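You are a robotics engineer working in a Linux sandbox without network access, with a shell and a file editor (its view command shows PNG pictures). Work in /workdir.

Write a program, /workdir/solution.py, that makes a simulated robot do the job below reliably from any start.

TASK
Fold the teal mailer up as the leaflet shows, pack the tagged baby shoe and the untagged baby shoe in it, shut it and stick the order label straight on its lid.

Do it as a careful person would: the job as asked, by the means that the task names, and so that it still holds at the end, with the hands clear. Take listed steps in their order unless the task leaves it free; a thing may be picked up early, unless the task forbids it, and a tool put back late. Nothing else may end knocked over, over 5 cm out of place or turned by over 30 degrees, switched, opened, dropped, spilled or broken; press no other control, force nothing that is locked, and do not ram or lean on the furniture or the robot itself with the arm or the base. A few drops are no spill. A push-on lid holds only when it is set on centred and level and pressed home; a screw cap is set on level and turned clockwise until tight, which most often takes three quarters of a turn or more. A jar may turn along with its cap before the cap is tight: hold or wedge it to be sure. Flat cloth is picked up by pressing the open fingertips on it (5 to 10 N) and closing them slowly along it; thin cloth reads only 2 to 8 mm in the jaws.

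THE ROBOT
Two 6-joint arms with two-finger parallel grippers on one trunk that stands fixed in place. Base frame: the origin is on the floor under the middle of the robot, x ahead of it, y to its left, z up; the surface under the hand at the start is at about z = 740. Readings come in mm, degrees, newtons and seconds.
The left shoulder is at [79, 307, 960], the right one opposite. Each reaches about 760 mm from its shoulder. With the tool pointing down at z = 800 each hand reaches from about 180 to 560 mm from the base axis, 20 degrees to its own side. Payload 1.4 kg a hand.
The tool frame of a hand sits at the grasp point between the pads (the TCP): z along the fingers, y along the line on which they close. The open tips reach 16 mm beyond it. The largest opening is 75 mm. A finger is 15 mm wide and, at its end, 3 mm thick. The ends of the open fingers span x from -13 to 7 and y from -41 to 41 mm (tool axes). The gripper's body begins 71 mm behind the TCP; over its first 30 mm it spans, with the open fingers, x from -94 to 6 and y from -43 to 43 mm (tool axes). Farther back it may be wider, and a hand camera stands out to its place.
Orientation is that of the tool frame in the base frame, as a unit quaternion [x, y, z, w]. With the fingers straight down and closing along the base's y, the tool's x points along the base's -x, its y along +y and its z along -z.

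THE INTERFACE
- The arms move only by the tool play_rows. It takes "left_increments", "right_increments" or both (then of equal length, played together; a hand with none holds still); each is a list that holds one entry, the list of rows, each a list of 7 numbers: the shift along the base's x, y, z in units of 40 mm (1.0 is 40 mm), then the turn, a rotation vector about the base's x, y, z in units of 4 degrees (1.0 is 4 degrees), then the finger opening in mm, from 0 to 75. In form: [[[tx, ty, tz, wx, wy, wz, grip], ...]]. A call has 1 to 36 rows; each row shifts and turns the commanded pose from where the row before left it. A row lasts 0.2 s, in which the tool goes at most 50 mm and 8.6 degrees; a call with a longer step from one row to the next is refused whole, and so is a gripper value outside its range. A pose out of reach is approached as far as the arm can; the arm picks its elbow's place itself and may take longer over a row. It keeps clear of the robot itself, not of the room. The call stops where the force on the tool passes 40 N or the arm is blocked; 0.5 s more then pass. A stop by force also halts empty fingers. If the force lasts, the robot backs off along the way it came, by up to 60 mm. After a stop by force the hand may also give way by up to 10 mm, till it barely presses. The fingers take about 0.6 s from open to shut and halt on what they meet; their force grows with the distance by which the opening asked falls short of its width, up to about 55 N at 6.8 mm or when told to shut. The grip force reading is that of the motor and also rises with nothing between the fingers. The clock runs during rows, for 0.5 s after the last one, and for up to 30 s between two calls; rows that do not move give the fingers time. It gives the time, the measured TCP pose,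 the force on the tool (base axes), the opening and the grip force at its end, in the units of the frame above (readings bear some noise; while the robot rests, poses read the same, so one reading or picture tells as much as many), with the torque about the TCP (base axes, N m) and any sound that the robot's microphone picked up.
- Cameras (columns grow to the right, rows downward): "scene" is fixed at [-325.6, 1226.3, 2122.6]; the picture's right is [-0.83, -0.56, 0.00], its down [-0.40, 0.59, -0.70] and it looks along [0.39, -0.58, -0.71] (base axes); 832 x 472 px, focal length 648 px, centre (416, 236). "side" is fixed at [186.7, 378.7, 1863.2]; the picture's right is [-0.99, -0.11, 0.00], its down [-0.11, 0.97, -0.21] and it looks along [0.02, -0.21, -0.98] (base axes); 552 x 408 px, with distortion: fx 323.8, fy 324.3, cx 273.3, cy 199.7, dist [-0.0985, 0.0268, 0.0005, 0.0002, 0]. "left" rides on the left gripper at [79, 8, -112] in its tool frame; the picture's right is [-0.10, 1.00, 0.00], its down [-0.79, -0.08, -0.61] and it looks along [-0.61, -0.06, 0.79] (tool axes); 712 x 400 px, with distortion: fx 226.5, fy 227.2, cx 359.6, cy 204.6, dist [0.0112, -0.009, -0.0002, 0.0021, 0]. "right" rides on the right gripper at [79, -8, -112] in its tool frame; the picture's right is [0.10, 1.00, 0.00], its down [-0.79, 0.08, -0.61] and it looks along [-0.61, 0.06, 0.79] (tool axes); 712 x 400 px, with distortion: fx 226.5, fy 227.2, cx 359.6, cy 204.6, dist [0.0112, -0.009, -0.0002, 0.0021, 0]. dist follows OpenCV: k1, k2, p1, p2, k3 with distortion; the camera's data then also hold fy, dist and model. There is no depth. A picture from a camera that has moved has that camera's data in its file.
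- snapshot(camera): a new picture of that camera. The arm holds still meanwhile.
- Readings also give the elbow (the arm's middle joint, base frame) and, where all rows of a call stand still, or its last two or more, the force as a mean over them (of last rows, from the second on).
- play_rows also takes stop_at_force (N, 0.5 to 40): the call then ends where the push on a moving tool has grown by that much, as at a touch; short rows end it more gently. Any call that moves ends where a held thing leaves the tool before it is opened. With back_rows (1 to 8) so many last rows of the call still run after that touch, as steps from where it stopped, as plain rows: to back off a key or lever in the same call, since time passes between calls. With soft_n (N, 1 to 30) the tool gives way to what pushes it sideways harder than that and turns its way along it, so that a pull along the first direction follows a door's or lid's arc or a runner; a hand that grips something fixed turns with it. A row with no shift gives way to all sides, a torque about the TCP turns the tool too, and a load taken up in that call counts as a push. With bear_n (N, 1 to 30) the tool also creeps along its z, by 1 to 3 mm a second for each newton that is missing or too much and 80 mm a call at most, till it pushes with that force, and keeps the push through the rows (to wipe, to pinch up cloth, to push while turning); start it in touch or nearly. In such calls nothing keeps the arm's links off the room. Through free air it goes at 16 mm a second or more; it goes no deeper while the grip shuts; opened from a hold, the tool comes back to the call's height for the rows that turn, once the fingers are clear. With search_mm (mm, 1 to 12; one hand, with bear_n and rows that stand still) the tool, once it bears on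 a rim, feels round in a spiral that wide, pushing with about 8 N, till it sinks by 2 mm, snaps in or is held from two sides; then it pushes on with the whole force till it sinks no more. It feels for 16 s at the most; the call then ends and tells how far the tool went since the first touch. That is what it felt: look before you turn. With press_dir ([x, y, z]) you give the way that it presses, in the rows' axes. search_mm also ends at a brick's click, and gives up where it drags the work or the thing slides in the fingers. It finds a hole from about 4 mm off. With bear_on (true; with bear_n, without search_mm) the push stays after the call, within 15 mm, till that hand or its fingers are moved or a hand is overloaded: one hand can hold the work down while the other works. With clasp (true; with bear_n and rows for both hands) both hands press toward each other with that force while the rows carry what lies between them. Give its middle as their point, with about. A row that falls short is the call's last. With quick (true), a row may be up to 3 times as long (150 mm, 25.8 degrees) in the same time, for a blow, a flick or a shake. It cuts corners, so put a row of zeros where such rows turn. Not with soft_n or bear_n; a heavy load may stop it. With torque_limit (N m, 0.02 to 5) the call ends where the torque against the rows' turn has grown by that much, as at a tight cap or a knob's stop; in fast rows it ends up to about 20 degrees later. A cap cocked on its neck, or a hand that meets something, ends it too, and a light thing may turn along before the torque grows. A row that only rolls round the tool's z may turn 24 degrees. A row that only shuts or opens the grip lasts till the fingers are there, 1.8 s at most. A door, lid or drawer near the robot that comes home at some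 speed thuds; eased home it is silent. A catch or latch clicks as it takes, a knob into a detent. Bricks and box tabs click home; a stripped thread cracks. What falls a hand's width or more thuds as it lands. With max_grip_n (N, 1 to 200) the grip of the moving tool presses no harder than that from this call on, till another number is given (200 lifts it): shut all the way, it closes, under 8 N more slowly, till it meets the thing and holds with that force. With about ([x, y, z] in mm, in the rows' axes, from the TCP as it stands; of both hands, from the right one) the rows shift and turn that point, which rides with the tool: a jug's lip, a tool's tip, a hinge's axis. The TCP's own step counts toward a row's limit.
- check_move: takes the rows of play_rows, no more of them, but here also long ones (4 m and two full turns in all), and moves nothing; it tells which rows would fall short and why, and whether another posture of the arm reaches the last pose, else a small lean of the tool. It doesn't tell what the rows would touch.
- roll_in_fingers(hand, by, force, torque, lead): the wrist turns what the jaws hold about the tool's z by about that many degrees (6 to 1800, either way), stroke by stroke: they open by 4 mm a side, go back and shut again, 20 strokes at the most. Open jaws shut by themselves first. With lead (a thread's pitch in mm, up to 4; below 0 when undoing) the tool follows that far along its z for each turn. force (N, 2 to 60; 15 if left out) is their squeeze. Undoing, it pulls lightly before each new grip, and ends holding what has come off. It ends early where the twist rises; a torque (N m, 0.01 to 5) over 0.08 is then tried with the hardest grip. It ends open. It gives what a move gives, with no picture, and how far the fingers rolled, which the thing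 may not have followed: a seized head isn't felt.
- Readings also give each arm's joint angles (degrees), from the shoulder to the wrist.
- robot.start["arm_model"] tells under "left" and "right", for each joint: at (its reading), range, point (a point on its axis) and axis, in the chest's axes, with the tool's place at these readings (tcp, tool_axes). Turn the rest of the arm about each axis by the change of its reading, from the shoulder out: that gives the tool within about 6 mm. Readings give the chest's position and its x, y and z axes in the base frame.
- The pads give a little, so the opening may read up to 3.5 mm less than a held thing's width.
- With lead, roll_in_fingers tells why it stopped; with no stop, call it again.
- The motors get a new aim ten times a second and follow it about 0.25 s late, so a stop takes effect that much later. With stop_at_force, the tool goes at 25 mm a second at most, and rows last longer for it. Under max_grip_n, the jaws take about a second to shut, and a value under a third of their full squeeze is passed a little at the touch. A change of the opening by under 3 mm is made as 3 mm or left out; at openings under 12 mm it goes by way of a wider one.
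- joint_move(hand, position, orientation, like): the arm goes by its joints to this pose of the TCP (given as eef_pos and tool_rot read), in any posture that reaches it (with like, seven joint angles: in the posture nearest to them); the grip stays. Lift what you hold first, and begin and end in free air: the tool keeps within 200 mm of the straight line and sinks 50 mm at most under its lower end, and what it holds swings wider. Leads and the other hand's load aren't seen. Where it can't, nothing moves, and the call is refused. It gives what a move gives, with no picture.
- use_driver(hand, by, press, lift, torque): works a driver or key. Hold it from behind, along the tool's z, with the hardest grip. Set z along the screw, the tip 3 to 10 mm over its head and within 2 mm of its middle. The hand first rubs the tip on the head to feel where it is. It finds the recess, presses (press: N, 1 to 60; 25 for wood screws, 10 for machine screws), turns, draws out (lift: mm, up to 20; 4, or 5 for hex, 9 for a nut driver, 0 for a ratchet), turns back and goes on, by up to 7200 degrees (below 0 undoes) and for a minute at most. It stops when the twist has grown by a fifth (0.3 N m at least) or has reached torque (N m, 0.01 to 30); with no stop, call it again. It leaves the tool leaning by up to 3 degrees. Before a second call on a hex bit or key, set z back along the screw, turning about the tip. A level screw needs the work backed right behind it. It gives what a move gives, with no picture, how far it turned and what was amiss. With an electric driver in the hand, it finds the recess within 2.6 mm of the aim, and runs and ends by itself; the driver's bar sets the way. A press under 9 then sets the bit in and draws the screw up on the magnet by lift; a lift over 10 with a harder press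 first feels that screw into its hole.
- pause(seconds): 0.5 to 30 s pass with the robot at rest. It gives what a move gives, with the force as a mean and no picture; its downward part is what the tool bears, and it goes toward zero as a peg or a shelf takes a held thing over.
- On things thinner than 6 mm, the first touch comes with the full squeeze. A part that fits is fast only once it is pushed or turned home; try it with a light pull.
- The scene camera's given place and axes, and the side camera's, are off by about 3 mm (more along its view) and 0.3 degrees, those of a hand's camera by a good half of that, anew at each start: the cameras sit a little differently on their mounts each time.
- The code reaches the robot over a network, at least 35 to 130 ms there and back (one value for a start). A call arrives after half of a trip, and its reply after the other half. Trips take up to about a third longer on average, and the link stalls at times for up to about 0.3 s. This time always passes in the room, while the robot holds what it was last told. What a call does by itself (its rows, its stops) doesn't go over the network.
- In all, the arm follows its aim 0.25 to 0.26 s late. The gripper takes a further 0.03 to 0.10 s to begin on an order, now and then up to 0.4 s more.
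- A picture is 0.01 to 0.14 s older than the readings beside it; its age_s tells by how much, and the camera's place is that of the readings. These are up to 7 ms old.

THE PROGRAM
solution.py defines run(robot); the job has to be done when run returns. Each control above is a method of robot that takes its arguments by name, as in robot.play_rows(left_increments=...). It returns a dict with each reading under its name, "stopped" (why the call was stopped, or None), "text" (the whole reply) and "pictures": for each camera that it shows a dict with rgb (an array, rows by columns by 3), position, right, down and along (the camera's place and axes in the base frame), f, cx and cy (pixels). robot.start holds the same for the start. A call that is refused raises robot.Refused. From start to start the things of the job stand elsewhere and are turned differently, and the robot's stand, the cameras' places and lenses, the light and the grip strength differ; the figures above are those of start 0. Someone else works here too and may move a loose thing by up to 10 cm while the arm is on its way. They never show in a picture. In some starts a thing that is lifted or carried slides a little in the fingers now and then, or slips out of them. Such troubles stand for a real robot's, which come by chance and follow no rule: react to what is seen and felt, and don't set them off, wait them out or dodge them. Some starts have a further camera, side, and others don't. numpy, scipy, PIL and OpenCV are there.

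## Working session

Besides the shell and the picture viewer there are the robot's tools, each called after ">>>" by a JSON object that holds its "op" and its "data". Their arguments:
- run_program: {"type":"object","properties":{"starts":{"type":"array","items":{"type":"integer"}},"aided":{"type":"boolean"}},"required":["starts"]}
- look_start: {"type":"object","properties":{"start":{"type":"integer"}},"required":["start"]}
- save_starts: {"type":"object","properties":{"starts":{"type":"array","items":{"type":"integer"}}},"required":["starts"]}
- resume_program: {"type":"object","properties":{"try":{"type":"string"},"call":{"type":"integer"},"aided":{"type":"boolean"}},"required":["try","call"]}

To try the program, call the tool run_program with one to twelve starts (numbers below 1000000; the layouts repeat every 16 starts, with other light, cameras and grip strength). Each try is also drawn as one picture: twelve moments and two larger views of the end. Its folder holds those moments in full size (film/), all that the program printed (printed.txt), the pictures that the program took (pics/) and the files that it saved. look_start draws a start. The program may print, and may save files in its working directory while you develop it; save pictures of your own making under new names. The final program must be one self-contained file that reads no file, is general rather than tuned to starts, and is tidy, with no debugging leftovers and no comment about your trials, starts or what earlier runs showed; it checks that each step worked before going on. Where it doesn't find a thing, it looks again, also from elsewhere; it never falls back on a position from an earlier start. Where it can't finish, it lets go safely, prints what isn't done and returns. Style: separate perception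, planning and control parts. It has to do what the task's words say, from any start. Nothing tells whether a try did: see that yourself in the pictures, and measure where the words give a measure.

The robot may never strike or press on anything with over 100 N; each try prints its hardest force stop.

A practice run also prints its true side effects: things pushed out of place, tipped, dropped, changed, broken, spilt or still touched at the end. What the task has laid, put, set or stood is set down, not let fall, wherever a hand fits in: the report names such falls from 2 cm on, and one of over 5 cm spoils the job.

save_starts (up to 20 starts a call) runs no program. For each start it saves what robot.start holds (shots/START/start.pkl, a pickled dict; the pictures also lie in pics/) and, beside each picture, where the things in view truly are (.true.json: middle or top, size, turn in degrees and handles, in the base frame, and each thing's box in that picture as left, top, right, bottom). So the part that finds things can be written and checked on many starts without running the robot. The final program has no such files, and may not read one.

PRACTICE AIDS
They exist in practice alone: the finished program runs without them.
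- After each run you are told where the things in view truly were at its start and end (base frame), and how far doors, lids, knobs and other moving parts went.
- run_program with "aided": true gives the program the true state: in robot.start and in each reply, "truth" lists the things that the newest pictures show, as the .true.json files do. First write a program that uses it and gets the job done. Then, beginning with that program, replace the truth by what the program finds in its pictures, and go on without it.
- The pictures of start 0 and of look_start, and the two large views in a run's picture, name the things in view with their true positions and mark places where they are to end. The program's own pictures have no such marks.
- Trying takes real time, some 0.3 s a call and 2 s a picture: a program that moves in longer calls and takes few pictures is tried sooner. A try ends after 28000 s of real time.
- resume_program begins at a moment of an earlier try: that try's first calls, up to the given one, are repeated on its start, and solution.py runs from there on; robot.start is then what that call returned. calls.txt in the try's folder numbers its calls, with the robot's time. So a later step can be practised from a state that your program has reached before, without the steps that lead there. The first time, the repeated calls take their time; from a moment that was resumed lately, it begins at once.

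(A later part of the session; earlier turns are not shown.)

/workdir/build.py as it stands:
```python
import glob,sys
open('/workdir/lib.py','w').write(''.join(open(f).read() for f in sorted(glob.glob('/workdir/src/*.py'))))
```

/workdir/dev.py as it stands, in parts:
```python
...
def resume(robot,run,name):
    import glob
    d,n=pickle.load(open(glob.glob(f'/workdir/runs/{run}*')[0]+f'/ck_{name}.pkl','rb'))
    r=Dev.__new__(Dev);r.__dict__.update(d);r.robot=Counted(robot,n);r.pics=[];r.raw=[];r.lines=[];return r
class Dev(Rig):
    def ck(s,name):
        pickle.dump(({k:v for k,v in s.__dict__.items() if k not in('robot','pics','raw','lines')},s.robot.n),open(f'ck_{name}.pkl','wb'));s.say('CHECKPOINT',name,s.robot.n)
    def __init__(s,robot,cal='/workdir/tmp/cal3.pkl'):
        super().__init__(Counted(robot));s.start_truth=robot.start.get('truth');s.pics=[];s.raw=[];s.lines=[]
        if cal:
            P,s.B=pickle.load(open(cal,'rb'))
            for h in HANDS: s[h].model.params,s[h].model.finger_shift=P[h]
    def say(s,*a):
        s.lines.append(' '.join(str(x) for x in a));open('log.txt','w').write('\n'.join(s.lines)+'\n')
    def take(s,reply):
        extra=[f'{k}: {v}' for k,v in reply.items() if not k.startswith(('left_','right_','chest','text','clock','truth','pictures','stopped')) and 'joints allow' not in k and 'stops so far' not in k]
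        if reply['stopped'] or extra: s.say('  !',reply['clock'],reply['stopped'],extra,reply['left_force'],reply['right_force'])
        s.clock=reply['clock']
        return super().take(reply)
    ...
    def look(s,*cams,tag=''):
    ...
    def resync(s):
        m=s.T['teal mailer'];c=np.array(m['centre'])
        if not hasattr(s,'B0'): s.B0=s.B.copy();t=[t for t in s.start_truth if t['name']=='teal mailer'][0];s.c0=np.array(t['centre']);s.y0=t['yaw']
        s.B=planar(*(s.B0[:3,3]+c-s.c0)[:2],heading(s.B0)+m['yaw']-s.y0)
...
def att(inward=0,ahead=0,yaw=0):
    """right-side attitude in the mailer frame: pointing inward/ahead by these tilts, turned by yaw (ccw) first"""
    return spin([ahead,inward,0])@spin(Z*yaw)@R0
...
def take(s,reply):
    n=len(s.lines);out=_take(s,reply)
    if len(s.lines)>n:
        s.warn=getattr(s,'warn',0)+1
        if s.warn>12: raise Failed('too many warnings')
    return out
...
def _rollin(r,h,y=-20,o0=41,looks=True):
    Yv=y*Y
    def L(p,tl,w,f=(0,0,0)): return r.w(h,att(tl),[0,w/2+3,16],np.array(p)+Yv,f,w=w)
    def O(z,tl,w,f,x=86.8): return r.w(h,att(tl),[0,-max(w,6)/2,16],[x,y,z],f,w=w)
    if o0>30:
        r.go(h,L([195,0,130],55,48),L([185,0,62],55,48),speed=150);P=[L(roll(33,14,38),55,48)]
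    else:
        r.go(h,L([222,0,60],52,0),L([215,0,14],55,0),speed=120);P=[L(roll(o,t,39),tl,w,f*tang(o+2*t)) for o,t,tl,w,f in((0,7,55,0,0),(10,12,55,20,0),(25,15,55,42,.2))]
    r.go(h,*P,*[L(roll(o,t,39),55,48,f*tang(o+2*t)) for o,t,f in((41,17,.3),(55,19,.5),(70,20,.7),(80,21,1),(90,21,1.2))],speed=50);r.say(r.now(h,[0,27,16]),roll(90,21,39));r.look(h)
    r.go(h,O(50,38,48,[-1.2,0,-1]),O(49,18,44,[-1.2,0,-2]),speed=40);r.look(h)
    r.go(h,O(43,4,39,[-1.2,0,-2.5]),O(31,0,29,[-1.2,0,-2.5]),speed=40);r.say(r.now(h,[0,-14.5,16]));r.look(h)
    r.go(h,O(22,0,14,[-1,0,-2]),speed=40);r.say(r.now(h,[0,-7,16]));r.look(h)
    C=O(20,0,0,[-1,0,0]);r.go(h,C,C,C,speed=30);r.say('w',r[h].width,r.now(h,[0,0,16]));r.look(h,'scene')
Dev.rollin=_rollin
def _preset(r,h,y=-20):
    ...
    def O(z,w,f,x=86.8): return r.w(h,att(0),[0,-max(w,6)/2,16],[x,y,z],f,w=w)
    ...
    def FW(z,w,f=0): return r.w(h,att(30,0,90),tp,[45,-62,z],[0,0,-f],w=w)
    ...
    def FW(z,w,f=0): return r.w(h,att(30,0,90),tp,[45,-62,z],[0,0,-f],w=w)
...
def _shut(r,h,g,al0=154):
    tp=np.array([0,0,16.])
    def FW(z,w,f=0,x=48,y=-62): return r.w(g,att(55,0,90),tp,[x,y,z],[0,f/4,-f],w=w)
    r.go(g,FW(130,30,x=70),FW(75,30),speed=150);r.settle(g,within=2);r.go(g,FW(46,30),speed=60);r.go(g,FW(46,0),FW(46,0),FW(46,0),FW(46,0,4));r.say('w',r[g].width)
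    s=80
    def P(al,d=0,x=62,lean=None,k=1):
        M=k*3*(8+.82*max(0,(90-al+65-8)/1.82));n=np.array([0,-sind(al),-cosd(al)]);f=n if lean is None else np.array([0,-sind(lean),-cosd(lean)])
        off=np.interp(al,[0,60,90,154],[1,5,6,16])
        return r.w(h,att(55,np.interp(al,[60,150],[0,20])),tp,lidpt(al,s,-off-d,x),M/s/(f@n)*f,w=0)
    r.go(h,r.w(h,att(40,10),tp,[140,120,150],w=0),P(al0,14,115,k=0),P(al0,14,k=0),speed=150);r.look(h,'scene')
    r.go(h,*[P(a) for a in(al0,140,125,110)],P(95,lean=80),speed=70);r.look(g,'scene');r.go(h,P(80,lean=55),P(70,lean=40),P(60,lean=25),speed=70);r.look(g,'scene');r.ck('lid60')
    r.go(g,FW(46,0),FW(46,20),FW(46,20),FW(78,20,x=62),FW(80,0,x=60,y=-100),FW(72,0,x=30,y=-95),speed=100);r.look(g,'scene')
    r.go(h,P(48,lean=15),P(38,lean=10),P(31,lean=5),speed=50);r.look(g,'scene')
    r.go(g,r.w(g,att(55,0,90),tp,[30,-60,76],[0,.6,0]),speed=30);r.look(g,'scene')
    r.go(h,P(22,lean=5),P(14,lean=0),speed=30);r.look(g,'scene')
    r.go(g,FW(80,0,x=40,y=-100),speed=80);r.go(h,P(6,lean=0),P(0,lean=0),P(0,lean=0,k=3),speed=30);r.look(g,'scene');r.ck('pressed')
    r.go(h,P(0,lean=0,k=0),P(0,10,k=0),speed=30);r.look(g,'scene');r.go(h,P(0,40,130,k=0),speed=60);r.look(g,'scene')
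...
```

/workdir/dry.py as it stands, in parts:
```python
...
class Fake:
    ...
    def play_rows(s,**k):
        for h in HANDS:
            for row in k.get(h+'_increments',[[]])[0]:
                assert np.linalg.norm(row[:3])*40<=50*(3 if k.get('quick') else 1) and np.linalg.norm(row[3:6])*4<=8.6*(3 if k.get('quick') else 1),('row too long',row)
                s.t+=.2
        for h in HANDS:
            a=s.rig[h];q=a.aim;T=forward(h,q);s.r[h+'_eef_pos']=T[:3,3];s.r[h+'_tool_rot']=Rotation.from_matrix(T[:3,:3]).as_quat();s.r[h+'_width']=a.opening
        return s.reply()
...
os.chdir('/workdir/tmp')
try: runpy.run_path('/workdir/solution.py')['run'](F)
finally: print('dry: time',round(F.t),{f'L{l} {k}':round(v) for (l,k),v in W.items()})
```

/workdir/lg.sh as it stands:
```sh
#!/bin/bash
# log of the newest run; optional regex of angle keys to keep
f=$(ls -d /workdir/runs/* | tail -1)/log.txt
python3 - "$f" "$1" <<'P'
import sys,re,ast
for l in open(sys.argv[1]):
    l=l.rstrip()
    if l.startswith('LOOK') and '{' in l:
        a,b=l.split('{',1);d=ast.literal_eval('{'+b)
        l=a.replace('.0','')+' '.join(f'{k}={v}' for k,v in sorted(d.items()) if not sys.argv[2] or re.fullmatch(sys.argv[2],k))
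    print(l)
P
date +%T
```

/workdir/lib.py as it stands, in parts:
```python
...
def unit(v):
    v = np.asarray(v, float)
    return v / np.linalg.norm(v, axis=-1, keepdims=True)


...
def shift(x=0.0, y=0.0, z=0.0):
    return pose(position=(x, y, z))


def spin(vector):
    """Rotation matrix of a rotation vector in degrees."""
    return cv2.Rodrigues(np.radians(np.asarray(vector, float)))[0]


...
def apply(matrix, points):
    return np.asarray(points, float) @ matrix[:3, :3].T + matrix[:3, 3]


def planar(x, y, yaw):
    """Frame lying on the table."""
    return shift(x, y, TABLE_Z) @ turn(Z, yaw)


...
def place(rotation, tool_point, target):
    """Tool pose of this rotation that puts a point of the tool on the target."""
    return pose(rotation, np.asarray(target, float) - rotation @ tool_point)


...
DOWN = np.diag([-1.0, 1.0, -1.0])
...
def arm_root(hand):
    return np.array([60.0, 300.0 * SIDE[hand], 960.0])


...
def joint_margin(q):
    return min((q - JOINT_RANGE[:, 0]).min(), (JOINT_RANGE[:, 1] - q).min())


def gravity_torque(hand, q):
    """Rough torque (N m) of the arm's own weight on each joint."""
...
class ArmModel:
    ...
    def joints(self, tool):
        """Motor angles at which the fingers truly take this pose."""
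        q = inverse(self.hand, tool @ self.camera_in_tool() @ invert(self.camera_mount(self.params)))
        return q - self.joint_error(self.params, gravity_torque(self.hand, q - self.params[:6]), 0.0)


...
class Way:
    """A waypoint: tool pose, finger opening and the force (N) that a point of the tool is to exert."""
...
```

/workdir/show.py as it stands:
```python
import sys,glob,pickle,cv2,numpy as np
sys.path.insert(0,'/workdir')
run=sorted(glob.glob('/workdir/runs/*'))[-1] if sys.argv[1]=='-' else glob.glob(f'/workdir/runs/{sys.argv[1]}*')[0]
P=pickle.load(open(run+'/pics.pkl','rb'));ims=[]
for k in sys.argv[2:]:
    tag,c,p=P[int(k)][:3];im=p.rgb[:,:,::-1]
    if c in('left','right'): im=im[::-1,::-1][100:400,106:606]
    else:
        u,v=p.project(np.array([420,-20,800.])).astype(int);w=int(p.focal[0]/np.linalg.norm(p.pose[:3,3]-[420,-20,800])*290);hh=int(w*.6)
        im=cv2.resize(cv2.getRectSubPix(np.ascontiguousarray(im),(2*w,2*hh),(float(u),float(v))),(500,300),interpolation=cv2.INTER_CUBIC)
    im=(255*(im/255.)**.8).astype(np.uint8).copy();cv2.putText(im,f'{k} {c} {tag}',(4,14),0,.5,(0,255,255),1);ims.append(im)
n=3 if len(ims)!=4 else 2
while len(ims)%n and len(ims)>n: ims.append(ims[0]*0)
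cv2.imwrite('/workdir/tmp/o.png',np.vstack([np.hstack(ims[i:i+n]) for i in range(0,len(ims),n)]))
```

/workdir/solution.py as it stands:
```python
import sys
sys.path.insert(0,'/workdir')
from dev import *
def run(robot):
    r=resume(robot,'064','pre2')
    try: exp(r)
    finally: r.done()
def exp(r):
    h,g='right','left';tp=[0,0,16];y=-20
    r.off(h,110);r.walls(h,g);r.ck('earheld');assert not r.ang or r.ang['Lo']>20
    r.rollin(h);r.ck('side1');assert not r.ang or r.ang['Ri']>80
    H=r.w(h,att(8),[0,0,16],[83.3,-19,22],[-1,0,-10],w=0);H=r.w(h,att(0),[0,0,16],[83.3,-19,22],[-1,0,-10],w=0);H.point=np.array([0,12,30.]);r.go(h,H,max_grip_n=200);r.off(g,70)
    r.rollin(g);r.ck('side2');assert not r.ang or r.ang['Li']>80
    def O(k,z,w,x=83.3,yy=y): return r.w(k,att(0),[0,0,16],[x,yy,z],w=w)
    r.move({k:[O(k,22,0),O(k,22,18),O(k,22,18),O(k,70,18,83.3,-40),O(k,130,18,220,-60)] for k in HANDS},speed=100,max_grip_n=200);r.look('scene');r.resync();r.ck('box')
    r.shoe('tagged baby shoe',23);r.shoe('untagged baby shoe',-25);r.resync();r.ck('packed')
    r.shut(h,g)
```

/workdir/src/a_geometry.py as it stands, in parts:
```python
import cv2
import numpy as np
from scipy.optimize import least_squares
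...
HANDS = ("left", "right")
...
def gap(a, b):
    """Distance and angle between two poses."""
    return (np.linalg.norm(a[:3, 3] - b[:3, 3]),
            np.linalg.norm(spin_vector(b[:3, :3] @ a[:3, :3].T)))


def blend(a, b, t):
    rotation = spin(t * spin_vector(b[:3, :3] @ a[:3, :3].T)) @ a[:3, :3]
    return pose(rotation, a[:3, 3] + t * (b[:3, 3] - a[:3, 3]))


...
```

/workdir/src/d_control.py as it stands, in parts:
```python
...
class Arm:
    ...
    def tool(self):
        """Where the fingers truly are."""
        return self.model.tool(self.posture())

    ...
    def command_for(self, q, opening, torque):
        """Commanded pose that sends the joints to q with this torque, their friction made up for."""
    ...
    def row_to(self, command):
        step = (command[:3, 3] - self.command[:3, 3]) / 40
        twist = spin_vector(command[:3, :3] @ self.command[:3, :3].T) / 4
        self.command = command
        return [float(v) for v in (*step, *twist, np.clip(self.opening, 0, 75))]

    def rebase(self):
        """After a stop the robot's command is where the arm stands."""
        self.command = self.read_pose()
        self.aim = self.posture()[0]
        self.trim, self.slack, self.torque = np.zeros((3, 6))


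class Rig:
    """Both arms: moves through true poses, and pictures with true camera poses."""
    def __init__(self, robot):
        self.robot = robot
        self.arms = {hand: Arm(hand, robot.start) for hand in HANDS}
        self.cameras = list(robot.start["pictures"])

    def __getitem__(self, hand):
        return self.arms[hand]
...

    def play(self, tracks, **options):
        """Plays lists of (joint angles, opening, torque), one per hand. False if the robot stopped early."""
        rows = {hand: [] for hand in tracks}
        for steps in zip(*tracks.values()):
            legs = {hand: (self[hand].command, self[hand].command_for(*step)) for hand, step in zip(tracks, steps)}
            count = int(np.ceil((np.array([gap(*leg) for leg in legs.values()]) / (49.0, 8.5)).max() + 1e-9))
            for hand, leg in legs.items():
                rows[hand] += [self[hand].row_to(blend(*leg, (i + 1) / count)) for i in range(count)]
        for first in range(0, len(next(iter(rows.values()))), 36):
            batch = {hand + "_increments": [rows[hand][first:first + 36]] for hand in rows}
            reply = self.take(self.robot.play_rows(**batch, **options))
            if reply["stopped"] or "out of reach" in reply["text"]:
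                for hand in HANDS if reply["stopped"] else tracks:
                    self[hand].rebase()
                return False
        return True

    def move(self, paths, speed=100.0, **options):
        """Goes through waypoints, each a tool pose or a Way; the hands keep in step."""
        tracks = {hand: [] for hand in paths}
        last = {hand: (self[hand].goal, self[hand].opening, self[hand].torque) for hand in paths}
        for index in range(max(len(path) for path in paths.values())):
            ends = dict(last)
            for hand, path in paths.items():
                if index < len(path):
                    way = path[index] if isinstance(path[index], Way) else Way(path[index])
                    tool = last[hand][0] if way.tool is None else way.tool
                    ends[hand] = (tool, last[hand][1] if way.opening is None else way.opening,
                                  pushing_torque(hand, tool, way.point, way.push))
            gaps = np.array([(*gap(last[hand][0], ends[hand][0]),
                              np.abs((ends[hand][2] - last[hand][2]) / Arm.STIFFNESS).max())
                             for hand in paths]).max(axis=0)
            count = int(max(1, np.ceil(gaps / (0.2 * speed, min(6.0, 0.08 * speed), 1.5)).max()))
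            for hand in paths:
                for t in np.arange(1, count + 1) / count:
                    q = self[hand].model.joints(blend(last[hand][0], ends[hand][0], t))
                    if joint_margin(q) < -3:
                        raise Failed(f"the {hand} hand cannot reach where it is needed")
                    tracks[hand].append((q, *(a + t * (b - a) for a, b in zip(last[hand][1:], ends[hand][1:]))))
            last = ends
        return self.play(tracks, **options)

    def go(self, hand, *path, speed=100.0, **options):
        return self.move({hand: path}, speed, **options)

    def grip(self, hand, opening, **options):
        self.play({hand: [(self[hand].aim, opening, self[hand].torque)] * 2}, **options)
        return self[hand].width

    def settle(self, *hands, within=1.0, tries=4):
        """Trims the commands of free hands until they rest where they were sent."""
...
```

```bash
cd /workdir
python3 - <<'E'
s=open('/workdir/src/d_control.py').read()
a=s.index("    def play(self, tracks, **options):");b=s.index("    def move(self, paths")
s=s[:a]+'''    def play(self, tracks, **options):
        """Plays lists of (joint angles, opening, torque), one per hand. False if the robot was stopped.

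        Any stop relaxes both arms, so the idle one is told its push again. A card that slides
        out from between the jaws is no reason to stop: the rest of the track is played."""
        idle = {hand: [(arm.aim, arm.opening, arm.torque)] for hand, arm in self.arms.items()
                if hand not in tracks and arm.torque.any()}
        rows, steps = {hand: [] for hand in tracks}, []
        for index, step in enumerate(zip(*tracks.values())):
            legs = {hand: (self[hand].command, self[hand].command_for(*aim)) for hand, aim in zip(tracks, step)}
            count = int(np.ceil((np.array([gap(*leg) for leg in legs.values()]) / (49.0, 8.5)).max() + 1e-9))
            for hand, leg in legs.items():
                rows[hand] += [self[hand].row_to(blend(*leg, (i + 1) / count)) for i in range(count)]
            steps += [index] * count
        for first in range(0, len(steps), 36):
            batch = {hand + "_increments": [rows[hand][first:first + 36]] for hand in rows}
            reply = self.take(self.robot.play_rows(**batch, **options))
            self.clicks += str(reply.get("heard", "")).count("click")
            if reply["stopped"] or "out of reach" in reply["text"]:
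                for hand in HANDS if reply["stopped"] else tracks:
                    self[hand].rebase()
                if idle and reply["stopped"]:
                    self.play(idle)
                row = re.search(r"row (\\d+).*held thing", reply["stopped"] or "")
                if not row:
                    return False
                done = steps[min(first + int(row.group(1)), len(steps) - 1)]
                return self.play({hand: track[done:] for hand, track in tracks.items()}, **options)
        return True

'''+s[b:]
s=s.replace('''        self.cameras = list(robot.start["pictures"])
''','''        self.cameras = list(robot.start["pictures"])
        self.clicks = 0
''')
open('/workdir/src/d_control.py','w').write(s)
s=open('/workdir/src/a_geometry.py').read()
s=s.replace("import cv2\n","import re\n\nimport cv2\n",1)
open('/workdir/src/a_geometry.py','w').write(s)
s=open('/workdir/dev.py').read()
s=s.replace("class Dev(Rig):\n","class Dev(Rig):\n    clicks=0\n")
a=s.rindex("    r.go(h,O(50,38,48,[-1.2,0,-1])");b=s.rindex("Dev.rollin=_rollin")
s=s[:a]+'''    r.go(h,O(50,38,48,[-1.2,0,-1]),O(49,18,44,[-1.2,0,-2]),O(42,4,39,[-1.2,0,-2.5]),O(28,0,31,[-1.2,0,-2.5]),O(15,0,22,[-1,0,-2]),speed=40);r.say(r.now(h,[0,-7,16]));r.look(h)
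    c0=r.clicks
    for grip,f in((4,20),(4,26),(25,26)):
        C=O(14,0,0,[-1,0,0]);r.go(h,C,C,C,C,speed=30,max_grip_n=200);r.say('w',r[h].width,r[h].reading[h+'_finger_force'],r.now(h,[0,0,16]));r.look(h)
        r.go(h,C,C,max_grip_n=grip);r.say('w',r[h].width,r[h].reading[h+'_finger_force'])
        r.go(h,O(14,0,0,[-1,0,-6]),O(13,0,0,[-1,0,-f]),speed=30);r.say(f,r[h].width,r[h].reading[h+'_finger_force'],r.now(h,[0,0,16]));r.look(h)
        if r.clicks>=c0+2: break
'''+s[b:]
s=s.replace("[83.3,-19,22]","[83.3,-19,13]")
open('/workdir/dev.py','w').write(s)
s=open('/workdir/solution.py').read()
s=s.replace("H=r.w(h,att(8),[0,0,16],[83.3,-19,22],[-1,0,-10],w=0);","").replace("[83.3,-19,22]","[83.3,-19,12]").replace("O(k,22,0),O(k,22,18),O(k,22,18)","O(k,13,0),O(k,13,18),O(k,13,18)")
open('/workdir/solution.py','w').write(s)
E
python3 build.py; python3 dry.py
```

```text
dry: time 106 {'L13 hh': 5, 'L15 hh': 13}
```

>>> {"op": "resume_program", "data": {"try": "064_start3", "call": 241, "aided": true}}

```text
start 3: the program ran to its end; ended at 497 s after 112 calls; force stops 0; side effects: mailer on the floor; picture: runs/066_start3/film.png
truly, at the start (base frame, mm): teal mailer middle [431.0, -43.0, 741.0], turned -87.0 degrees; tagged baby shoe middle [430.0, 258.0, 761.0], turned 87.0 degrees; teal mailer inside top [435.0, -43.0, 742.0], turned -87.0 degrees; untagged baby shoe middle [610.0, 205.0, 761.0], turned -59.0 degrees; order label middle [542.0, -427.0, 815.0], turned -55.0 degrees; teal mailer right front ear middle [347.0, -159.0, 741.0], turned to -0.0 degrees (shut 90.0, open 0.0); teal mailer left front ear middle [335.0, 63.0, 741.0], turned to -0.0 degrees (shut 90.0, open 0.0); teal mailer right wall top middle [439.0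, -189.0, 741.0], turned to 0.0 degrees (shut 90.0, open 0.0); teal mailer right outer wall middle [437.0, -158.0, 741.0], turned to 0.0 degrees (shut 90.0, open 0.0); teal mailer right inner wall middle [440.0, -220.0, 741.0], turned to 0.0 degrees (shut 90.0, open 0.0); teal mailer left wall top middle [423.0, 103.0, 741.0], turned to 0.0 degrees (shut 90.0, open 0.0); teal mailer left inner wall middle [421.0, 134.0, 741.0], turned to 0.0 degrees (shut 90.0, open 0.0); teal mailer left outer wall middle [425.0, 72.0, 741.0], turned to 0.0 degrees (shut 90.0, open 0.0); teal mailer front wall middle [340.0, -48.0, 741.0], turned to 0.0 degrees (shut 90.0, open 0.0); teal mailer right back ear middle [526.0, -149.0, 741.0], turned to 0.0 degrees (shut 90.0, open 0.0); teal mailer left back ear middle [514.0, 73.0, 741.0], turned to 0.0 degrees (shut 90.0, open 0.0)
truly, at the end (base frame, mm): teal mailer middle [383.0, -174.0, 48.0], turned -89.0 degrees; tagged baby shoe middle [420.0, 175.0, 761.0], turned 91.0 degrees; untagged baby shoe middle [342.0, -32.0, 761.0], turned -86.0 degrees; order label middle [542.0, -427.0, 815.0], turned -55.0 degrees; label feeder middle [575.0, -404.0, 777.0], turned -55.0 degrees
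truly, parts that move: teal mailer right front ear turns from 90 (shut) to 0 (open) degrees: -0 at the start, -0 to 90 on the way, 89.6 at the end; teal mailer left front ear turns from 90 (shut) to 0 (open) degrees: -0 at the start, -0 to 90 on the way, 89.6 at the end; teal mailer right wall top turns from 90 (shut) to 0 (open) degrees: 0 at the start, 0 to 103.1 on the way, 87.9 at the end; teal mailer right outer wall turns from 90 (shut) to 0 (open) degrees: 0 at the start, 0 to 90.4 on the way, 89.6 at the end; teal mailer right inner wall turns from 90 (shut) to 0 (open) degrees: 0 at the start, 0 to 106.7 on the way, 91.7 at the end; teal mailer left wall top turns from 90 (shut) to 0 (open) degrees: 0 at the start, 0 to 102.9 on the way, 88.4 at the end; teal mailer left inner wall turns from 90 (shut) to 0 (open) degrees: 0 at the start, 0 to 108.7 on the way, 91.9 at the end; teal mailer left outer wall turns from 90 (shut) to 0 (open) degrees: 0 at the start, 0 to 90.4 on the way, 89.6 at the end
```

```bash
cd /workdir && ./lg.sh 'F|B|lid|T|[LR][oitw]' | cut -c1-230
```

```text
w 1.3
LOOK 0  [369, -22, 741] -87 tilt 0 F=89.9 Li=6.1 Lo=34.7 Lt=19.1 Ri=15.1 Ro=35.0 Rt=9.7
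CHECKPOINT over 251
[83.1 45.6 60. ]
LOOK 1  [369, -22, 741] -87 tilt 0 B=82.4 F=90.0 Li=6.1 Lo=34.7 Lt=19.1 Ro=35.0 Rt=9.7
[83.4 36.4 57.2]
LOOK 2  [369, -22, 741] -87 tilt 0 B=89.4 F=90.1 Li=6.1 Lo=33.4 Lt=19.1 Ro=33.7 Rt=9.7
LOOK 3  [369, -22, 741] -87 tilt 0 B=89.2 F=90.2 Li=6.1 Lo=33.3 Lt=19.1 Lw=93.5 Ri=15.1 Ro=33.7
CHECKPOINT earheld 257
[ 60.1 -20.3  87.7] [58.1  0.  92.2]
LOOK 4  [369, -22, 741] -87 tilt 0 F=90.4 Li=6.1 Lo=33.2 Lt=19.1 Ri=27.3 Ro=90.4 Rt=19.8
[ 82.7 -18.1  12.5]
LOOK 5  [369, -22, 741] -87 tilt 0 F=90.6 Li=6.1 Lo=33.2 Lt=19.1 Ri=58.7 Ro=90.4 Rt=103.1
w 5.5 53.7 [ 82.6 -17.3  13.1]
LOOK 6  [369, -21, 741] -87 tilt 0 F=91.1 Li=6.1 Lo=33.2 Lt=19.1 Ri=106.7 Ro=89.8 Rt=73.6
w 6.3 6.5
  ! 392.3 None ['heard: click, click'] [-0.2, 1.0, 8.2] [-2.4, 0.3, 12.7]
20 6.3 7.0 [ 83.5 -16.1  -0.2]
LOOK 7  [369, -21, 741] -87 tilt 0 F=91.1 Li=6.1 Lo=33.2 Lt=19.1 Ri=92.1 Ro=89.6 Rt=88.3
CHECKPOINT side1 267
[ 60.5 -20.7  90.1] [58.1  0.  92.2]
LOOK 8  [369, -21, 741] -87 tilt 0 F=91.1 Li=12.0 Lo=90.3 Lt=32.6 Ri=92.3 Ro=89.9 Rt=88.2
[ 84.2 -19.6  16.2]
LOOK 9  [369, -22, 741] -87 tilt 0 F=91.0 Li=58.6 Lo=90.4 Lt=102.9 Ri=92.3 Ro=90.0 Rt=88.3
w 5.5 54.5 [ 83.9 -19.8  16.6]
LOOK 10  [369, -23, 741] -87 tilt 0 F=91.0 Li=108.7 Lo=90.0 Lt=71.6 Ri=92.3 Ro=90.1 Rt=88.2
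w 6.2 7.0
  ! 411.9 None ['heard: click, click'] [0.7, -1.7, 13.6] [-1.5, -0.7, 4.4]
20 6.4 6.9 [ 85.  -17.6   2.5]
LOOK 11  [369, -22, 741] -87 tilt 0 F=91.0 Li=91.7 Lo=89.9 Lt=88.7 Ri=92.3 Ro=90.0 Rt=88.3
CHECKPOINT side2 279
LOOK 12  [370, -22, 741] -86 tilt 0 Li=91.9 Lo=89.6 Lt=88.4 Lw=88.4 Ri=91.7 Ro=89.6 Rt=87.9
CHECKPOINT box 281
shoe tagged baby shoe 10 30.762035278695727
LOOK 13  [370, -22, 741] -86 tilt 0 F=91.0 Li=91.9 Lo=89.6 Lt=88.4 Lw=88.4 Ri=91.7 Ro=89.6 Rt=87.9 Rw=79.0
w 0.0 41.9
0.0
LOOK 14  [370, -22, 741] -86 tilt 0 F=91.0 Li=91.9 Lo=89.6 Lt=88.4 Lw=88.4 Ri=91.7 Ro=89.6 Rt=87.9 Rw=79.0
LOOK 15  [370, -22, 741] -86 tilt 0 B=88.9 F=91.0 Li=91.9 Lo=89.6 Lt=88.4 Ri=91.7 Ro=89.6 Rt=87.9 lid=-70.1
[ 0.8 20.8 20.3]
LOOK 16  [370, -22, 741] -86 tilt 0 B=88.9 F=91.0 Li=91.9 Lt=88.4 Lw=88.4 Ri=91.7 Rt=87.9 Rw=79.0 lid=-70.1
{'tagged baby shoe': ([420.0, 175.0, 761.0], 91.0, 0), 'untagged baby shoe': ([610.0, 205.0, 761.0], -59.0, 0)}
shoe untagged baby shoe 35 29.242083427414656
LOOK 18  [420, 31, 741] -81 tilt 0 B=89.0 Lo=89.6 Lt=88.4 Lw=77.5 Ri=91.7 Ro=89.6 Rt=87.9 T=89.6 lid=-68.8
w 35.0 14.8
35.0
LOOK 19  [420, 31, 741] -81 tilt 0 B=89.0 Li=91.9 Lo=89.6 Lt=88.4 Lw=77.5 Ro=89.6 Rt=87.9 T=89.6 lid=-68.8
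  ! 458.6 None ['heard: thud'] [1.1, -0.4, 1.1] [0.9, -0.3, -0.7]
LOOK 20  [383, -174, 48] -89 tilt 51 
[  3.6 -26.7  18.1]
LOOK 21  [383, -174, 48] -89 tilt 51 
{'tagged baby shoe': ([420.0, 175.0, 761.0], 91.0, 0), 'untagged baby shoe': ([342.0, -32.0, 761.0], -86.0, 0)}
CHECKPOINT packed 317
w 0.0
LOOK 23  [383, -174, 48] -89 tilt 51 
LOOK 25  [383, -174, 48] -89 tilt 51 
LOOK 27  [383, -174, 48] -89 tilt 51 
CHECKPOINT lid60 331
LOOK 29  [383, -174, 48] -89 tilt 51 
LOOK 31  [383, -174, 48] -89 tilt 51 
LOOK 33  [383, -174, 48] -89 tilt 51 
LOOK 35  [383, -174, 48] -89 tilt 51 
LOOK 37  [383, -174, 48] -89 tilt 51 
CHECKPOINT pressed 347
LOOK 39  [383, -174, 48] -89 tilt 51 
LOOK 41  [383, -174, 48] -89 tilt 51 
CHECKPOINT last 353
17:26:07
```

```bash
cd /workdir
for r in 063 064 065 066; do echo $r; grep -n "w'" runs/${r}_start3/log.txt | sed -E "s/\[.*tilt [0-9]+//" | grep -oE "LOOK [0-9]+|'[LR]w': [0-9.]+" | tr '\n' ' '; echo; done; python3 show.py - 5 7 11 12 13 14
```

```text
063
LOOK 17 'Lw': 92.9 LOOK 18 'Lw': 92.9 
064
LOOK 17 'Lw': 93.4 LOOK 18 'Lw': 93.4 
065
LOOK 2 'Lw': 93.4 LOOK 3 'Lw': 93.4 
066
LOOK 3 'Lw': 93.5 LOOK 12 'Lw': 88.4 LOOK 13 'Lw': 88.4 'Rw': 79.0 LOOK 14 'Lw': 88.4 'Rw': 79.0 LOOK 16 'Lw': 88.4 'Rw': 79.0 LOOK 18 'Lw': 77.5 LOOK 19 'Lw': 77.5 
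```

View /workdir/tmp/o.png

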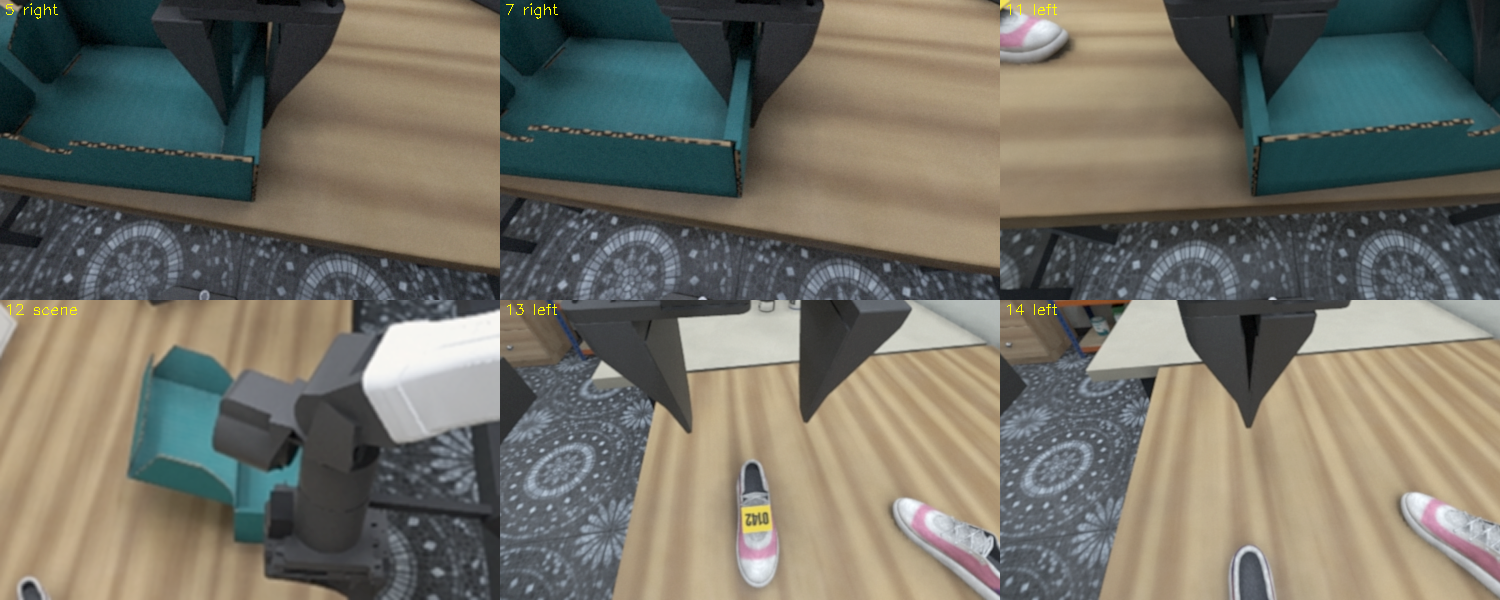

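```bash
cd /workdir && cat >> dev.py <<'E'
def _trav(r,h,way,top=210,speed=260):
    way=way if isinstance(way,Way) else Way(way);a=r[h]
    def lifted(T):
        up=max(0,740+top-apply(T,[0,0,16])[2]);d=unit((arm_root(h)-T[:3,3])*(1,1,0))
        for k in(0,.3,.6,1):
            U_=shift(*(up*(Z+k*d)))@T
            if joint_margin(a.model.joints(U_))>8: break
        return U_
    A,B_=lifted(a.goal),lifted(way.tool);qa,qb=a.model.joints(A),a.model.joints(B_);n=int(np.abs(qa-qb).max()/8)+1
    mid=[a.model.tool((q,gravity_torque(h,q),0.)) for q in np.linspace(qa,qb,n+1)]
    r.go(h,Way(a.goal),*[Way(T,way.opening if i else None) for i,T in enumerate(mid)],way,speed=speed)
Dev.trav=_trav
def _shoe(r,name,yb,h='left'):
    tp=np.array([0,0,16.])
    for attempt in range(3):
        t=r.T[name];c=np.array(t['centre']);best=None
        for sg in(0,180):
            for tilt in range(0,41,5):
                R=spin(Z*(t['yaw']+sg))@spin(Y*-tilt)@DOWN;T=place(R,tp,[c[0],c[1],760]);P=r.w(h,att(tilt,0,90),tp,[0,yb,22])
                m=min(joint_margin(r[h].model.joints(a)) for a in(T,shift(0,0,90)@T,P.tool));cost=-min(m,15)+.2*abs(tilt-10)
                if best is None or cost<best[0]: best=cost,T,tilt,m
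        _,T,tilt,m=best;r.say('shoe',name,c,tilt,m)
        r.trav(h,Way(shift(0,0,70)@T,70),top=(210,110)[attempt>0]);r.settle(h,within=2);r.look(h,'scene')
        if np.linalg.norm(np.array(r.T[name]['centre'])-c)>4: continue
        r.go(h,T,speed=100);r.look(h);r.say(r.T.get(name,{}).get('centre'));r.grip(h,0,max_grip_n=15);r.say('w',r.grip(h,0),r[h].reading[h+'_finger_force']);r.go(h,shift(0,0,70)@T,speed=120);w=r[h].width;r.say(w);r.look(h,'scene')
        if w>20 or not r.ang: break
    P=lambda z,w=None:r.w(h,att(tilt,0,90),tp,[0,yb,z],w=w)
    r.trav(h,P(95),top=200,speed=200);r.settle(h,within=1.5);r.look(h);r.go(h,P(30),P(21),speed=70);r.say(r.now(h,tp));r.go(h,P(21,w+7),P(21,w+7),P(21,w+7),P(110),speed=90,max_grip_n=200);r.look(h,'scene')
    r.say({k:(v['centre'],v['yaw'],v['tilt']) for k,v in r.T.items() if 'shoe' in k})
Dev.shoe=_shoe
E
python3 - <<'E'
s=open('/workdir/dev.py').read()
a=s.rindex("    def O(z,tl,w,f,x=86.8): return r.w(h,att(tl),")
s=s[:a]+s[a:].replace("r.w(h,att(tl),[0,-max(w,6)/2,16]","r.w(h,att(tl,np.interp(tl,[0,20],[12,0])),[0,-max(w,6)/2,16]",1)
s=s.replace("r.go(h,O(14,0,0,[-1,0,-6]),O(13,0,0,[-1,0,-f]),speed=30)","r.go(h,O(14,0,0,[-1,0,-6]),O(14,0,0,[-1,0,-f]),speed=30)").replace("((4,20),(4,26),(25,26))","((7,18),(4,26),(25,26))")
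s=s.replace("r.go(g,FW(130,30,x=70),FW(75,30),speed=150)","r.trav(g,FW(78,30),top=130)")
s=s.replace("r.go(h,r.w(h,att(40,10),tp,[140,120,150],w=0),P(al0,14,115,k=0),P(al0,14,k=0),speed=150)","r.trav(h,P(al0,14,135,k=0),top=130);r.go(h,P(al0,14,k=0),speed=100)")
open('/workdir/dev.py','w').write(s)
E
cat > solution.py <<'E'
import sys
sys.path.insert(0,'/workdir')
from dev import *
def run(robot):
    r=resume(robot,'064','pre2')
    try: exp(r)
    finally: r.done()
def exp(r):
    h,g='right','left';tp=[0,0,16];y=-20
    r.off(h,110);r.walls(h,g);r.ck('earheld');assert not r.ang or r.ang['Lo']>20
    r.rollin(h);r.ck('side1');assert not r.ang or r.ang['Ri']>80
    H=r.w(h,att(0,12),[0,0,16],[83.3,-19,12],[-1,0,-10],w=0);H.point=np.array([0,12,30.]);r.go(h,H,max_grip_n=200);r.off(g,70)
    r.rollin(g);r.ck('side2');assert not r.ang or r.ang['Li']>80
    def O(k,z,w,x=83.3,yy=y): return r.w(k,att(0,12),[0,0,16],[x,yy,z],w=w)
    r.move({k:[O(k,13,0),O(k,13,18),O(k,13,18),O(k,70,18,83.3,-40),O(k,130,18,220,-60)] for k in HANDS},speed=100,max_grip_n=200);r.look('scene');r.resync();r.ck('box')
    Lb=planar(542,-427,-55+90)
    for p,t,a in (([-120,0,200],10,0),([-90,0,110],45,0),([-60,90,80],40,-70)):
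        r.trav(h,Way(Lb@place(spin(Z*a)@spin(Y*-t)@DOWN,np.array(tp,float),p),75),top=150);r.look(h)
    r.trav(h,O(h,150,18,260,-60),top=150);r.look('scene')
    r.shoe('tagged baby shoe',23);r.shoe('untagged baby shoe',-25);r.resync();r.ck('packed')
    assert abs(r.T['teal mailer']['tilt'])<3
    r.shut(h,g,160)
E
python3 dry.py
```

```text
dry: time 128 {'L13 hh': -1, 'L15 hh': 7}
```

```bash
cd /workdir && python3 - <<'E'
s=open('/workdir/solution.py').read()
a=s.index("    H=r.w(h,att(0,12)");b=s.index("    r.rollin(g)")
s=s[:a]+'''    def O(k,z,w,x=83.3,yy=y,a=12,f=0): return r.w(k,att(0,a),[0,0,16],[x,yy,z],[0,0,-f],w=w)
    r.go(h,O(h,13,6),O(h,13,18),O(h,13,18),O(h,75,18,yy=-25),max_grip_n=200);r.go(h,r.w(h,att(20,12),tp,[45,-25,80],w=0));r.press(h,att(20,12),[26,-25],14);r.off(g,70)
'''+s[b:]
a=s.index("    def O(k,z,w,x=83.3,yy=y): return");b=s.index("r.look('scene');r.resync();r.ck('box')")
s=s[:a]+"    r.go(g,O(g,13,6),O(g,13,18),O(g,13,18),O(g,75,18,yy=-30),O(g,130,18,220,-60),max_grip_n=200);r.off(h,100);r.go(h,O(h,130,18,220,-60));"+s[b:]
open('/workdir/solution.py','w').write(s)
E
python3 dry.py
```

```text
dry: time 132 {'L14 hh': 9}
```

>>> {"op": "resume_program", "data": {"try": "064_start3", "call": 241, "aided": true}}

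```text
start 3: the program ran to its end; ended at 541 s after 141 calls; force stops 0; side effects: none; picture: runs/067_start3/film.png
truly, at the start (base frame, mm): teal mailer middle [431.0, -43.0, 741.0], turned -87.0 degrees; tagged baby shoe middle [430.0, 258.0, 761.0], turned 87.0 degrees; teal mailer inside top [435.0, -43.0, 742.0], turned -87.0 degrees; untagged baby shoe middle [610.0, 205.0, 761.0], turned -59.0 degrees; order label middle [542.0, -427.0, 815.0], turned -55.0 degrees; teal mailer right front ear middle [347.0, -159.0, 741.0], turned to -0.0 degrees (shut 90.0, open 0.0); teal mailer left front ear middle [335.0, 63.0, 741.0], turned to -0.0 degrees (shut 90.0, open 0.0); teal mailer right wall top middle [439.0, -189.0, 741.0], turned to 0.0 degrees (shut 90.0, open 0.0); teal mailer right outer wall middle [437.0, -158.0, 741.0], turned to 0.0 degrees (shut 90.0, open 0.0); teal mailer right inner wall middle [440.0, -220.0, 741.0], turned to 0.0 degrees (shut 90.0, open 0.0); teal mailer left wall top middle [423.0, 103.0, 741.0], turned to 0.0 degrees (shut 90.0, open 0.0); teal mailer left inner wall middle [421.0, 134.0, 741.0], turned to 0.0 degrees (shut 90.0, open 0.0); teal mailer left outer wall middle [425.0, 72.0, 741.0], turned to 0.0 degrees (shut 90.0, open 0.0); teal mailer front wall middle [340.0, -48.0, 741.0], turned to 0.0 degrees (shut 90.0, open 0.0); teal mailer right back ear middle [526.0, -149.0, 741.0], turned to 0.0 degrees (shut 90.0, open 0.0); teal mailer left back ear middle [514.0, 73.0, 741.0], turned to 0.0 degrees (shut 90.0, open 0.0)
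truly, at the end (base frame, mm): teal mailer middle [349.0, -27.0, 741.0], turned -100.0 degrees; tagged baby shoe middle [368.0, -40.0, 763.0], turned 81.0 degrees; teal mailer inside top [353.0, -28.0, 742.0], turned -100.0 degrees; untagged baby shoe middle [323.0, -36.0, 763.0], turned -102.0 degrees; order label middle [542.0, -427.0, 815.0], turned -55.0 degrees; teal mailer right lid wing middle [354.0, -107.0, 851.0], turned to 89.2 degrees (shut 90.0, open 0.0); teal mailer right wall top middle [334.0, -109.0, 799.0], turned to 87.7 degrees (shut 90.0, open 0.0); teal mailer front wall middle [288.0, -16.0, 770.0], turned to 89.3 degrees (shut 90.0, open 0.0); teal mailer right outer wall middle [334.0, -112.0, 770.0], turned to 89.6 degrees (shut 90.0, open 0.0); teal mailer right inner wall middle [335.0, -107.0, 771.0], turned to 91.8 degrees (shut 90.0, open 0.0); teal mailer left front ear middle [330.0, 62.0, 769.0], turned to 89.6 degrees (shut 90.0, open 0.0); teal mailer left wall top middle [364.0, 56.0, 799.0], turned to 88.0 degrees (shut 90.0, open 0.0); teal mailer left inner wall middle [364.0, 53.0, 771.0], turned to 91.9 degrees (shut 90.0, open 0.0); teal mailer left outer wall middle [364.0, 58.0, 770.0], turned to 89.6 degrees (shut 90.0, open 0.0); teal mailer tuck flap middle [344.0, -26.0, 904.0], turned to 91.2 degrees (shut 90.0, open 0.0); teal mailer left lid wing middle [381.0, 45.0, 851.0], turned to 93.3 degrees (shut 90.0, open 0.0)
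truly, parts that move: teal mailer right front ear turns from 90 (shut) to 0 (open) degrees: -0 at the start, -0 to 90 on the way, 89.6 at the end; teal mailer left front ear turns from 90 (shut) to 0 (open) degrees: -0 at the start, -0 to 90 on the way, 89.6 at the end; teal mailer right wall top turns from 90 (shut) to 0 (open) degrees: 0 at the start, 0 to 103.2 on the way, 87.7 at the end; teal mailer right outer wall turns from 90 (shut) to 0 (open) degrees: 0 at the start, 0 to 90.4 on the way, 89.6 at the end; teal mailer right inner wall turns from 90 (shut) to 0 (open) degrees: 0 at the start, 0 to 104.3 on the way, 91.8 at the end; teal mailer left wall top turns from 90 (shut) to 0 (open) degrees: 0 at the start, 0 to 102.9 on the way, 88 at the end; teal mailer left inner wall turns from 90 (shut) to 0 (open) degrees: 0 at the start, 0 to 107.5 on the way, 91.9 at the end; teal mailer left outer wall turns from 90 (shut) to 0 (open) degrees: 0 at the start, 0 to 90.4 on the way, 89.6 at the end
```

```bash
cd /workdir && ./lg.sh 'F|B|lid|T|[LR][tw]' | cut -c1-200
```

```text
w 1.3
LOOK 0  [369, -23, 741] -87 tilt 0 F=89.7 Lt=19.1 Rt=9.7
CHECKPOINT over 251
[83.3 46.8 60.2]
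LOOK 1  [369, -23, 741] -87 tilt 0 B=81.6 F=89.8 Lt=19.1 Rt=9.7
[83.8 36.1 56.8]
LOOK 2  [369, -23, 741] -87 tilt 0 B=89.9 F=89.9 Lt=19.1 Rt=9.7
LOOK 3  [369, -23, 741] -87 tilt 0 B=89.7 F=89.9 Lt=19.1 Lw=93.4
CHECKPOINT earheld 257
[ 59.8 -20.1  87.2] [58.1  0.  92.2]
LOOK 4  [369, -23, 741] -87 tilt 0 F=90.1 Lt=19.1 Rt=20.0
[ 83.  -17.7  12.4]
LOOK 5  [369, -23, 741] -87 tilt 0 F=90.3 Lt=19.1 Rt=103.2
w 6.2 13.3 [ 81.2 -18.4  12.2]
LOOK 6  [369, -21, 741] -87 tilt 0 F=90.8 Lt=19.1 Rt=76.1
w 6.2 8.4
  ! 391.5 None ['heard: click, click'] [1.2, 0.4, 8.7] [0.2, 0.3, 10.1]
18 6.4 9.7 [ 81.5 -18.8   8.2]
LOOK 7  [369, -22, 741] -87 tilt 0 F=90.8 Lt=19.1 Rt=88.2
CHECKPOINT side1 267
[ 60.2 -21.5  90.6] [58.1  0.  92.2]
LOOK 8  [369, -21, 741] -87 tilt 0 F=90.9 Lt=32.9 Rt=88.1
[ 86.4 -19.2  17. ]
LOOK 9  [369, -22, 741] -87 tilt 0 F=90.8 Lt=102.9 Rt=88.1
w 5.5 53.9 [ 86.6 -18.8  16.6]
LOOK 10  [369, -22, 741] -87 tilt 0 F=90.8 Lt=72.8 Rt=88.1
w 6.2 9.2
  ! 419.0 None ['heard: click, click'] [-1.3, 0.2, 11.2] [-0.1, -0.3, 15.4]
18 6.4 10.9 [ 85.7 -20.9   8.8]
LOOK 11  [369, -22, 741] -87 tilt 0 F=90.8 Lt=88.3 Rt=88.1
CHECKPOINT side2 284
LOOK 12  [369, -22, 741] -87 tilt 0 Lt=88.2 Rt=88.0 Rw=89.2
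CHECKPOINT box 288
LOOK 13  [369, -22, 741] -87 tilt 0 B=89.0 F=90.8 Lt=88.2 Lw=93.3 T=89.6 lid=-62.4
LOOK 14  [369, -22, 741] -87 tilt 0 B=89.0 F=90.8 Lt=88.2 Lw=93.3 T=89.6 lid=-62.4
LOOK 15  [369, -22, 741] -87 tilt 0 F=90.8 Lt=88.2 Lw=93.3 Rt=88.0
LOOK 16  [369, -22, 741] -87 tilt 0 F=90.8 Lt=88.2 Lw=93.3 Rt=88.0
shoe tagged baby shoe [430. 258. 761.] 10 30.762035278695727
LOOK 17  [369, -22, 741] -87 tilt 0 F=90.8 Lt=88.2 Lw=93.3 Rt=88.0 Rw=89.2 lid=-62.4
shoe tagged baby shoe [420. 175. 761.] 10 33.37133328399302
LOOK 19  [369, -22, 741] -87 tilt 0 B=89.0 Lt=88.2 Lw=93.3 Rt=88.0 T=89.6 lid=-62.4
LOOK 21  [369, -22, 741] -87 tilt 0 B=89.0 F=90.8 Lt=88.2 Lw=93.3 Rt=88.0 lid=-62.4
[420.0, 175.0, 761.0]
w 30.9 12.4
30.9
LOOK 22  [369, -22, 741] -87 tilt 0 B=89.0 Lt=88.2 Lw=93.3 Rt=88.0 T=89.6 lid=-62.4
LOOK 24  [369, -22, 741] -87 tilt 0 B=89.0 F=90.8 Lt=88.2 Lw=93.3 Rt=88.0 Rw=89.2 lid=-62.4
[ 2.3 22.2 20.1]
LOOK 25  [369, -22, 741] -87 tilt 0 B=89.0 F=90.8 Lt=88.2 Lw=93.3 Rt=88.0 Rw=89.2 lid=-62.4
{'tagged baby shoe': ([389.0, -30.0, 763.0], 94.0, 0), 'untagged baby shoe': ([610.0, 205.0, 761.0], -59.0, 0)}
shoe untagged baby shoe [610. 205. 761.] 30 17.964078366999317
LOOK 27  [369, -22, 741] -87 tilt 0 F=90.8 Lt=88.2 Lw=93.3 Rt=88.0 Rw=89.2 T=89.6 lid=-62.4
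LOOK 29  [369, -22, 741] -87 tilt 0 B=89.0 F=90.8 Lt=88.2 Lw=93.3 Rt=88.0 Rw=89.2 T=89.6 lid=-62.4
[610.0, 205.0, 761.0]
w 36.5 12.0
36.5
LOOK 30  [369, -22, 741] -87 tilt 0 F=90.8 Lt=88.2 Lw=93.3 Rt=88.0 Rw=89.2 T=89.6 lid=-62.4
LOOK 32  [369, -22, 741] -87 tilt 0 B=89.0 F=90.8 Lt=88.2 Rt=88.0
[  0.9 -26.4  21.2]
LOOK 33  [364, -22, 741] -86 tilt 0 B=89.1 F=89.6 Lt=88.2 Rt=87.9
{'tagged baby shoe': ([385.0, -30.0, 763.0], 95.0, 0), 'untagged baby shoe': ([340.0, -38.0, 763.0], -88.0, 0)}
CHECKPOINT packed 345
w 1.5
LOOK 35  [363, -21, 741] -86 tilt 0 B=89.2 F=90.0 Lt=88.1 Rw=89.2 T=89.6 lid=-62.4
LOOK 37  [363, -21, 742] -86 tilt 1 F=90.9 Lt=88.1 Lw=93.3 Rt=87.9 Rw=89.2 T=89.6 lid=-3.2
LOOK 39  [362, -23, 741] -87 tilt 0 F=90.0 Lt=88.1 Lw=93.3 Rt=87.9 Rw=89.2 T=93.5 lid=24.4
CHECKPOINT lid60 360
LOOK 41  [357, -26, 741] -95 tilt 0 B=91.3 F=90.0 Lt=88.1 Rt=87.8 Rw=89.2 T=91.7 lid=18.4
LOOK 43  [357, -26, 741] -95 tilt 0 B=91.3 F=90.0 Lt=88.0 Lw=93.3 Rt=87.8 Rw=89.2 T=91.2 lid=58.9
LOOK 45  [358, -26, 741] -95 tilt 0 B=91.3 F=90.0 Lt=88.0 Lw=93.3 Rt=87.8 Rw=89.2 T=105.0 lid=58.9
LOOK 47  [359, -26, 741] -96 tilt 0 B=91.3 F=89.9 Lt=88.0 Lw=93.3 Rt=87.8 Rw=89.2 T=101.5 lid=63.6
LOOK 49  [359, -26, 741] -96 tilt 0 B=91.3 F=87.5 Lt=88.0 Lw=93.3 Rt=87.8 Rw=89.2 T=98.7 lid=63.9
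CHECKPOINT pressed 376
LOOK 51  [351, -25, 741] -99 tilt 0 B=91.3 F=88.8 Lt=88.0 Lw=93.3 Rt=87.8 Rw=89.2 T=98.2 lid=64.0
LOOK 53  [349, -27, 741] -100 tilt 0 F=89.3 Lt=88.0 Lw=93.3 Rt=87.7 Rw=89.2 T=91.2 lid=18.7
CHECKPOINT last 382
17:38:40
```

```bash
cd /workdir
python3 show.py - 33 39 41 43 45 47 49 50 54
```

```text
(no output)
```

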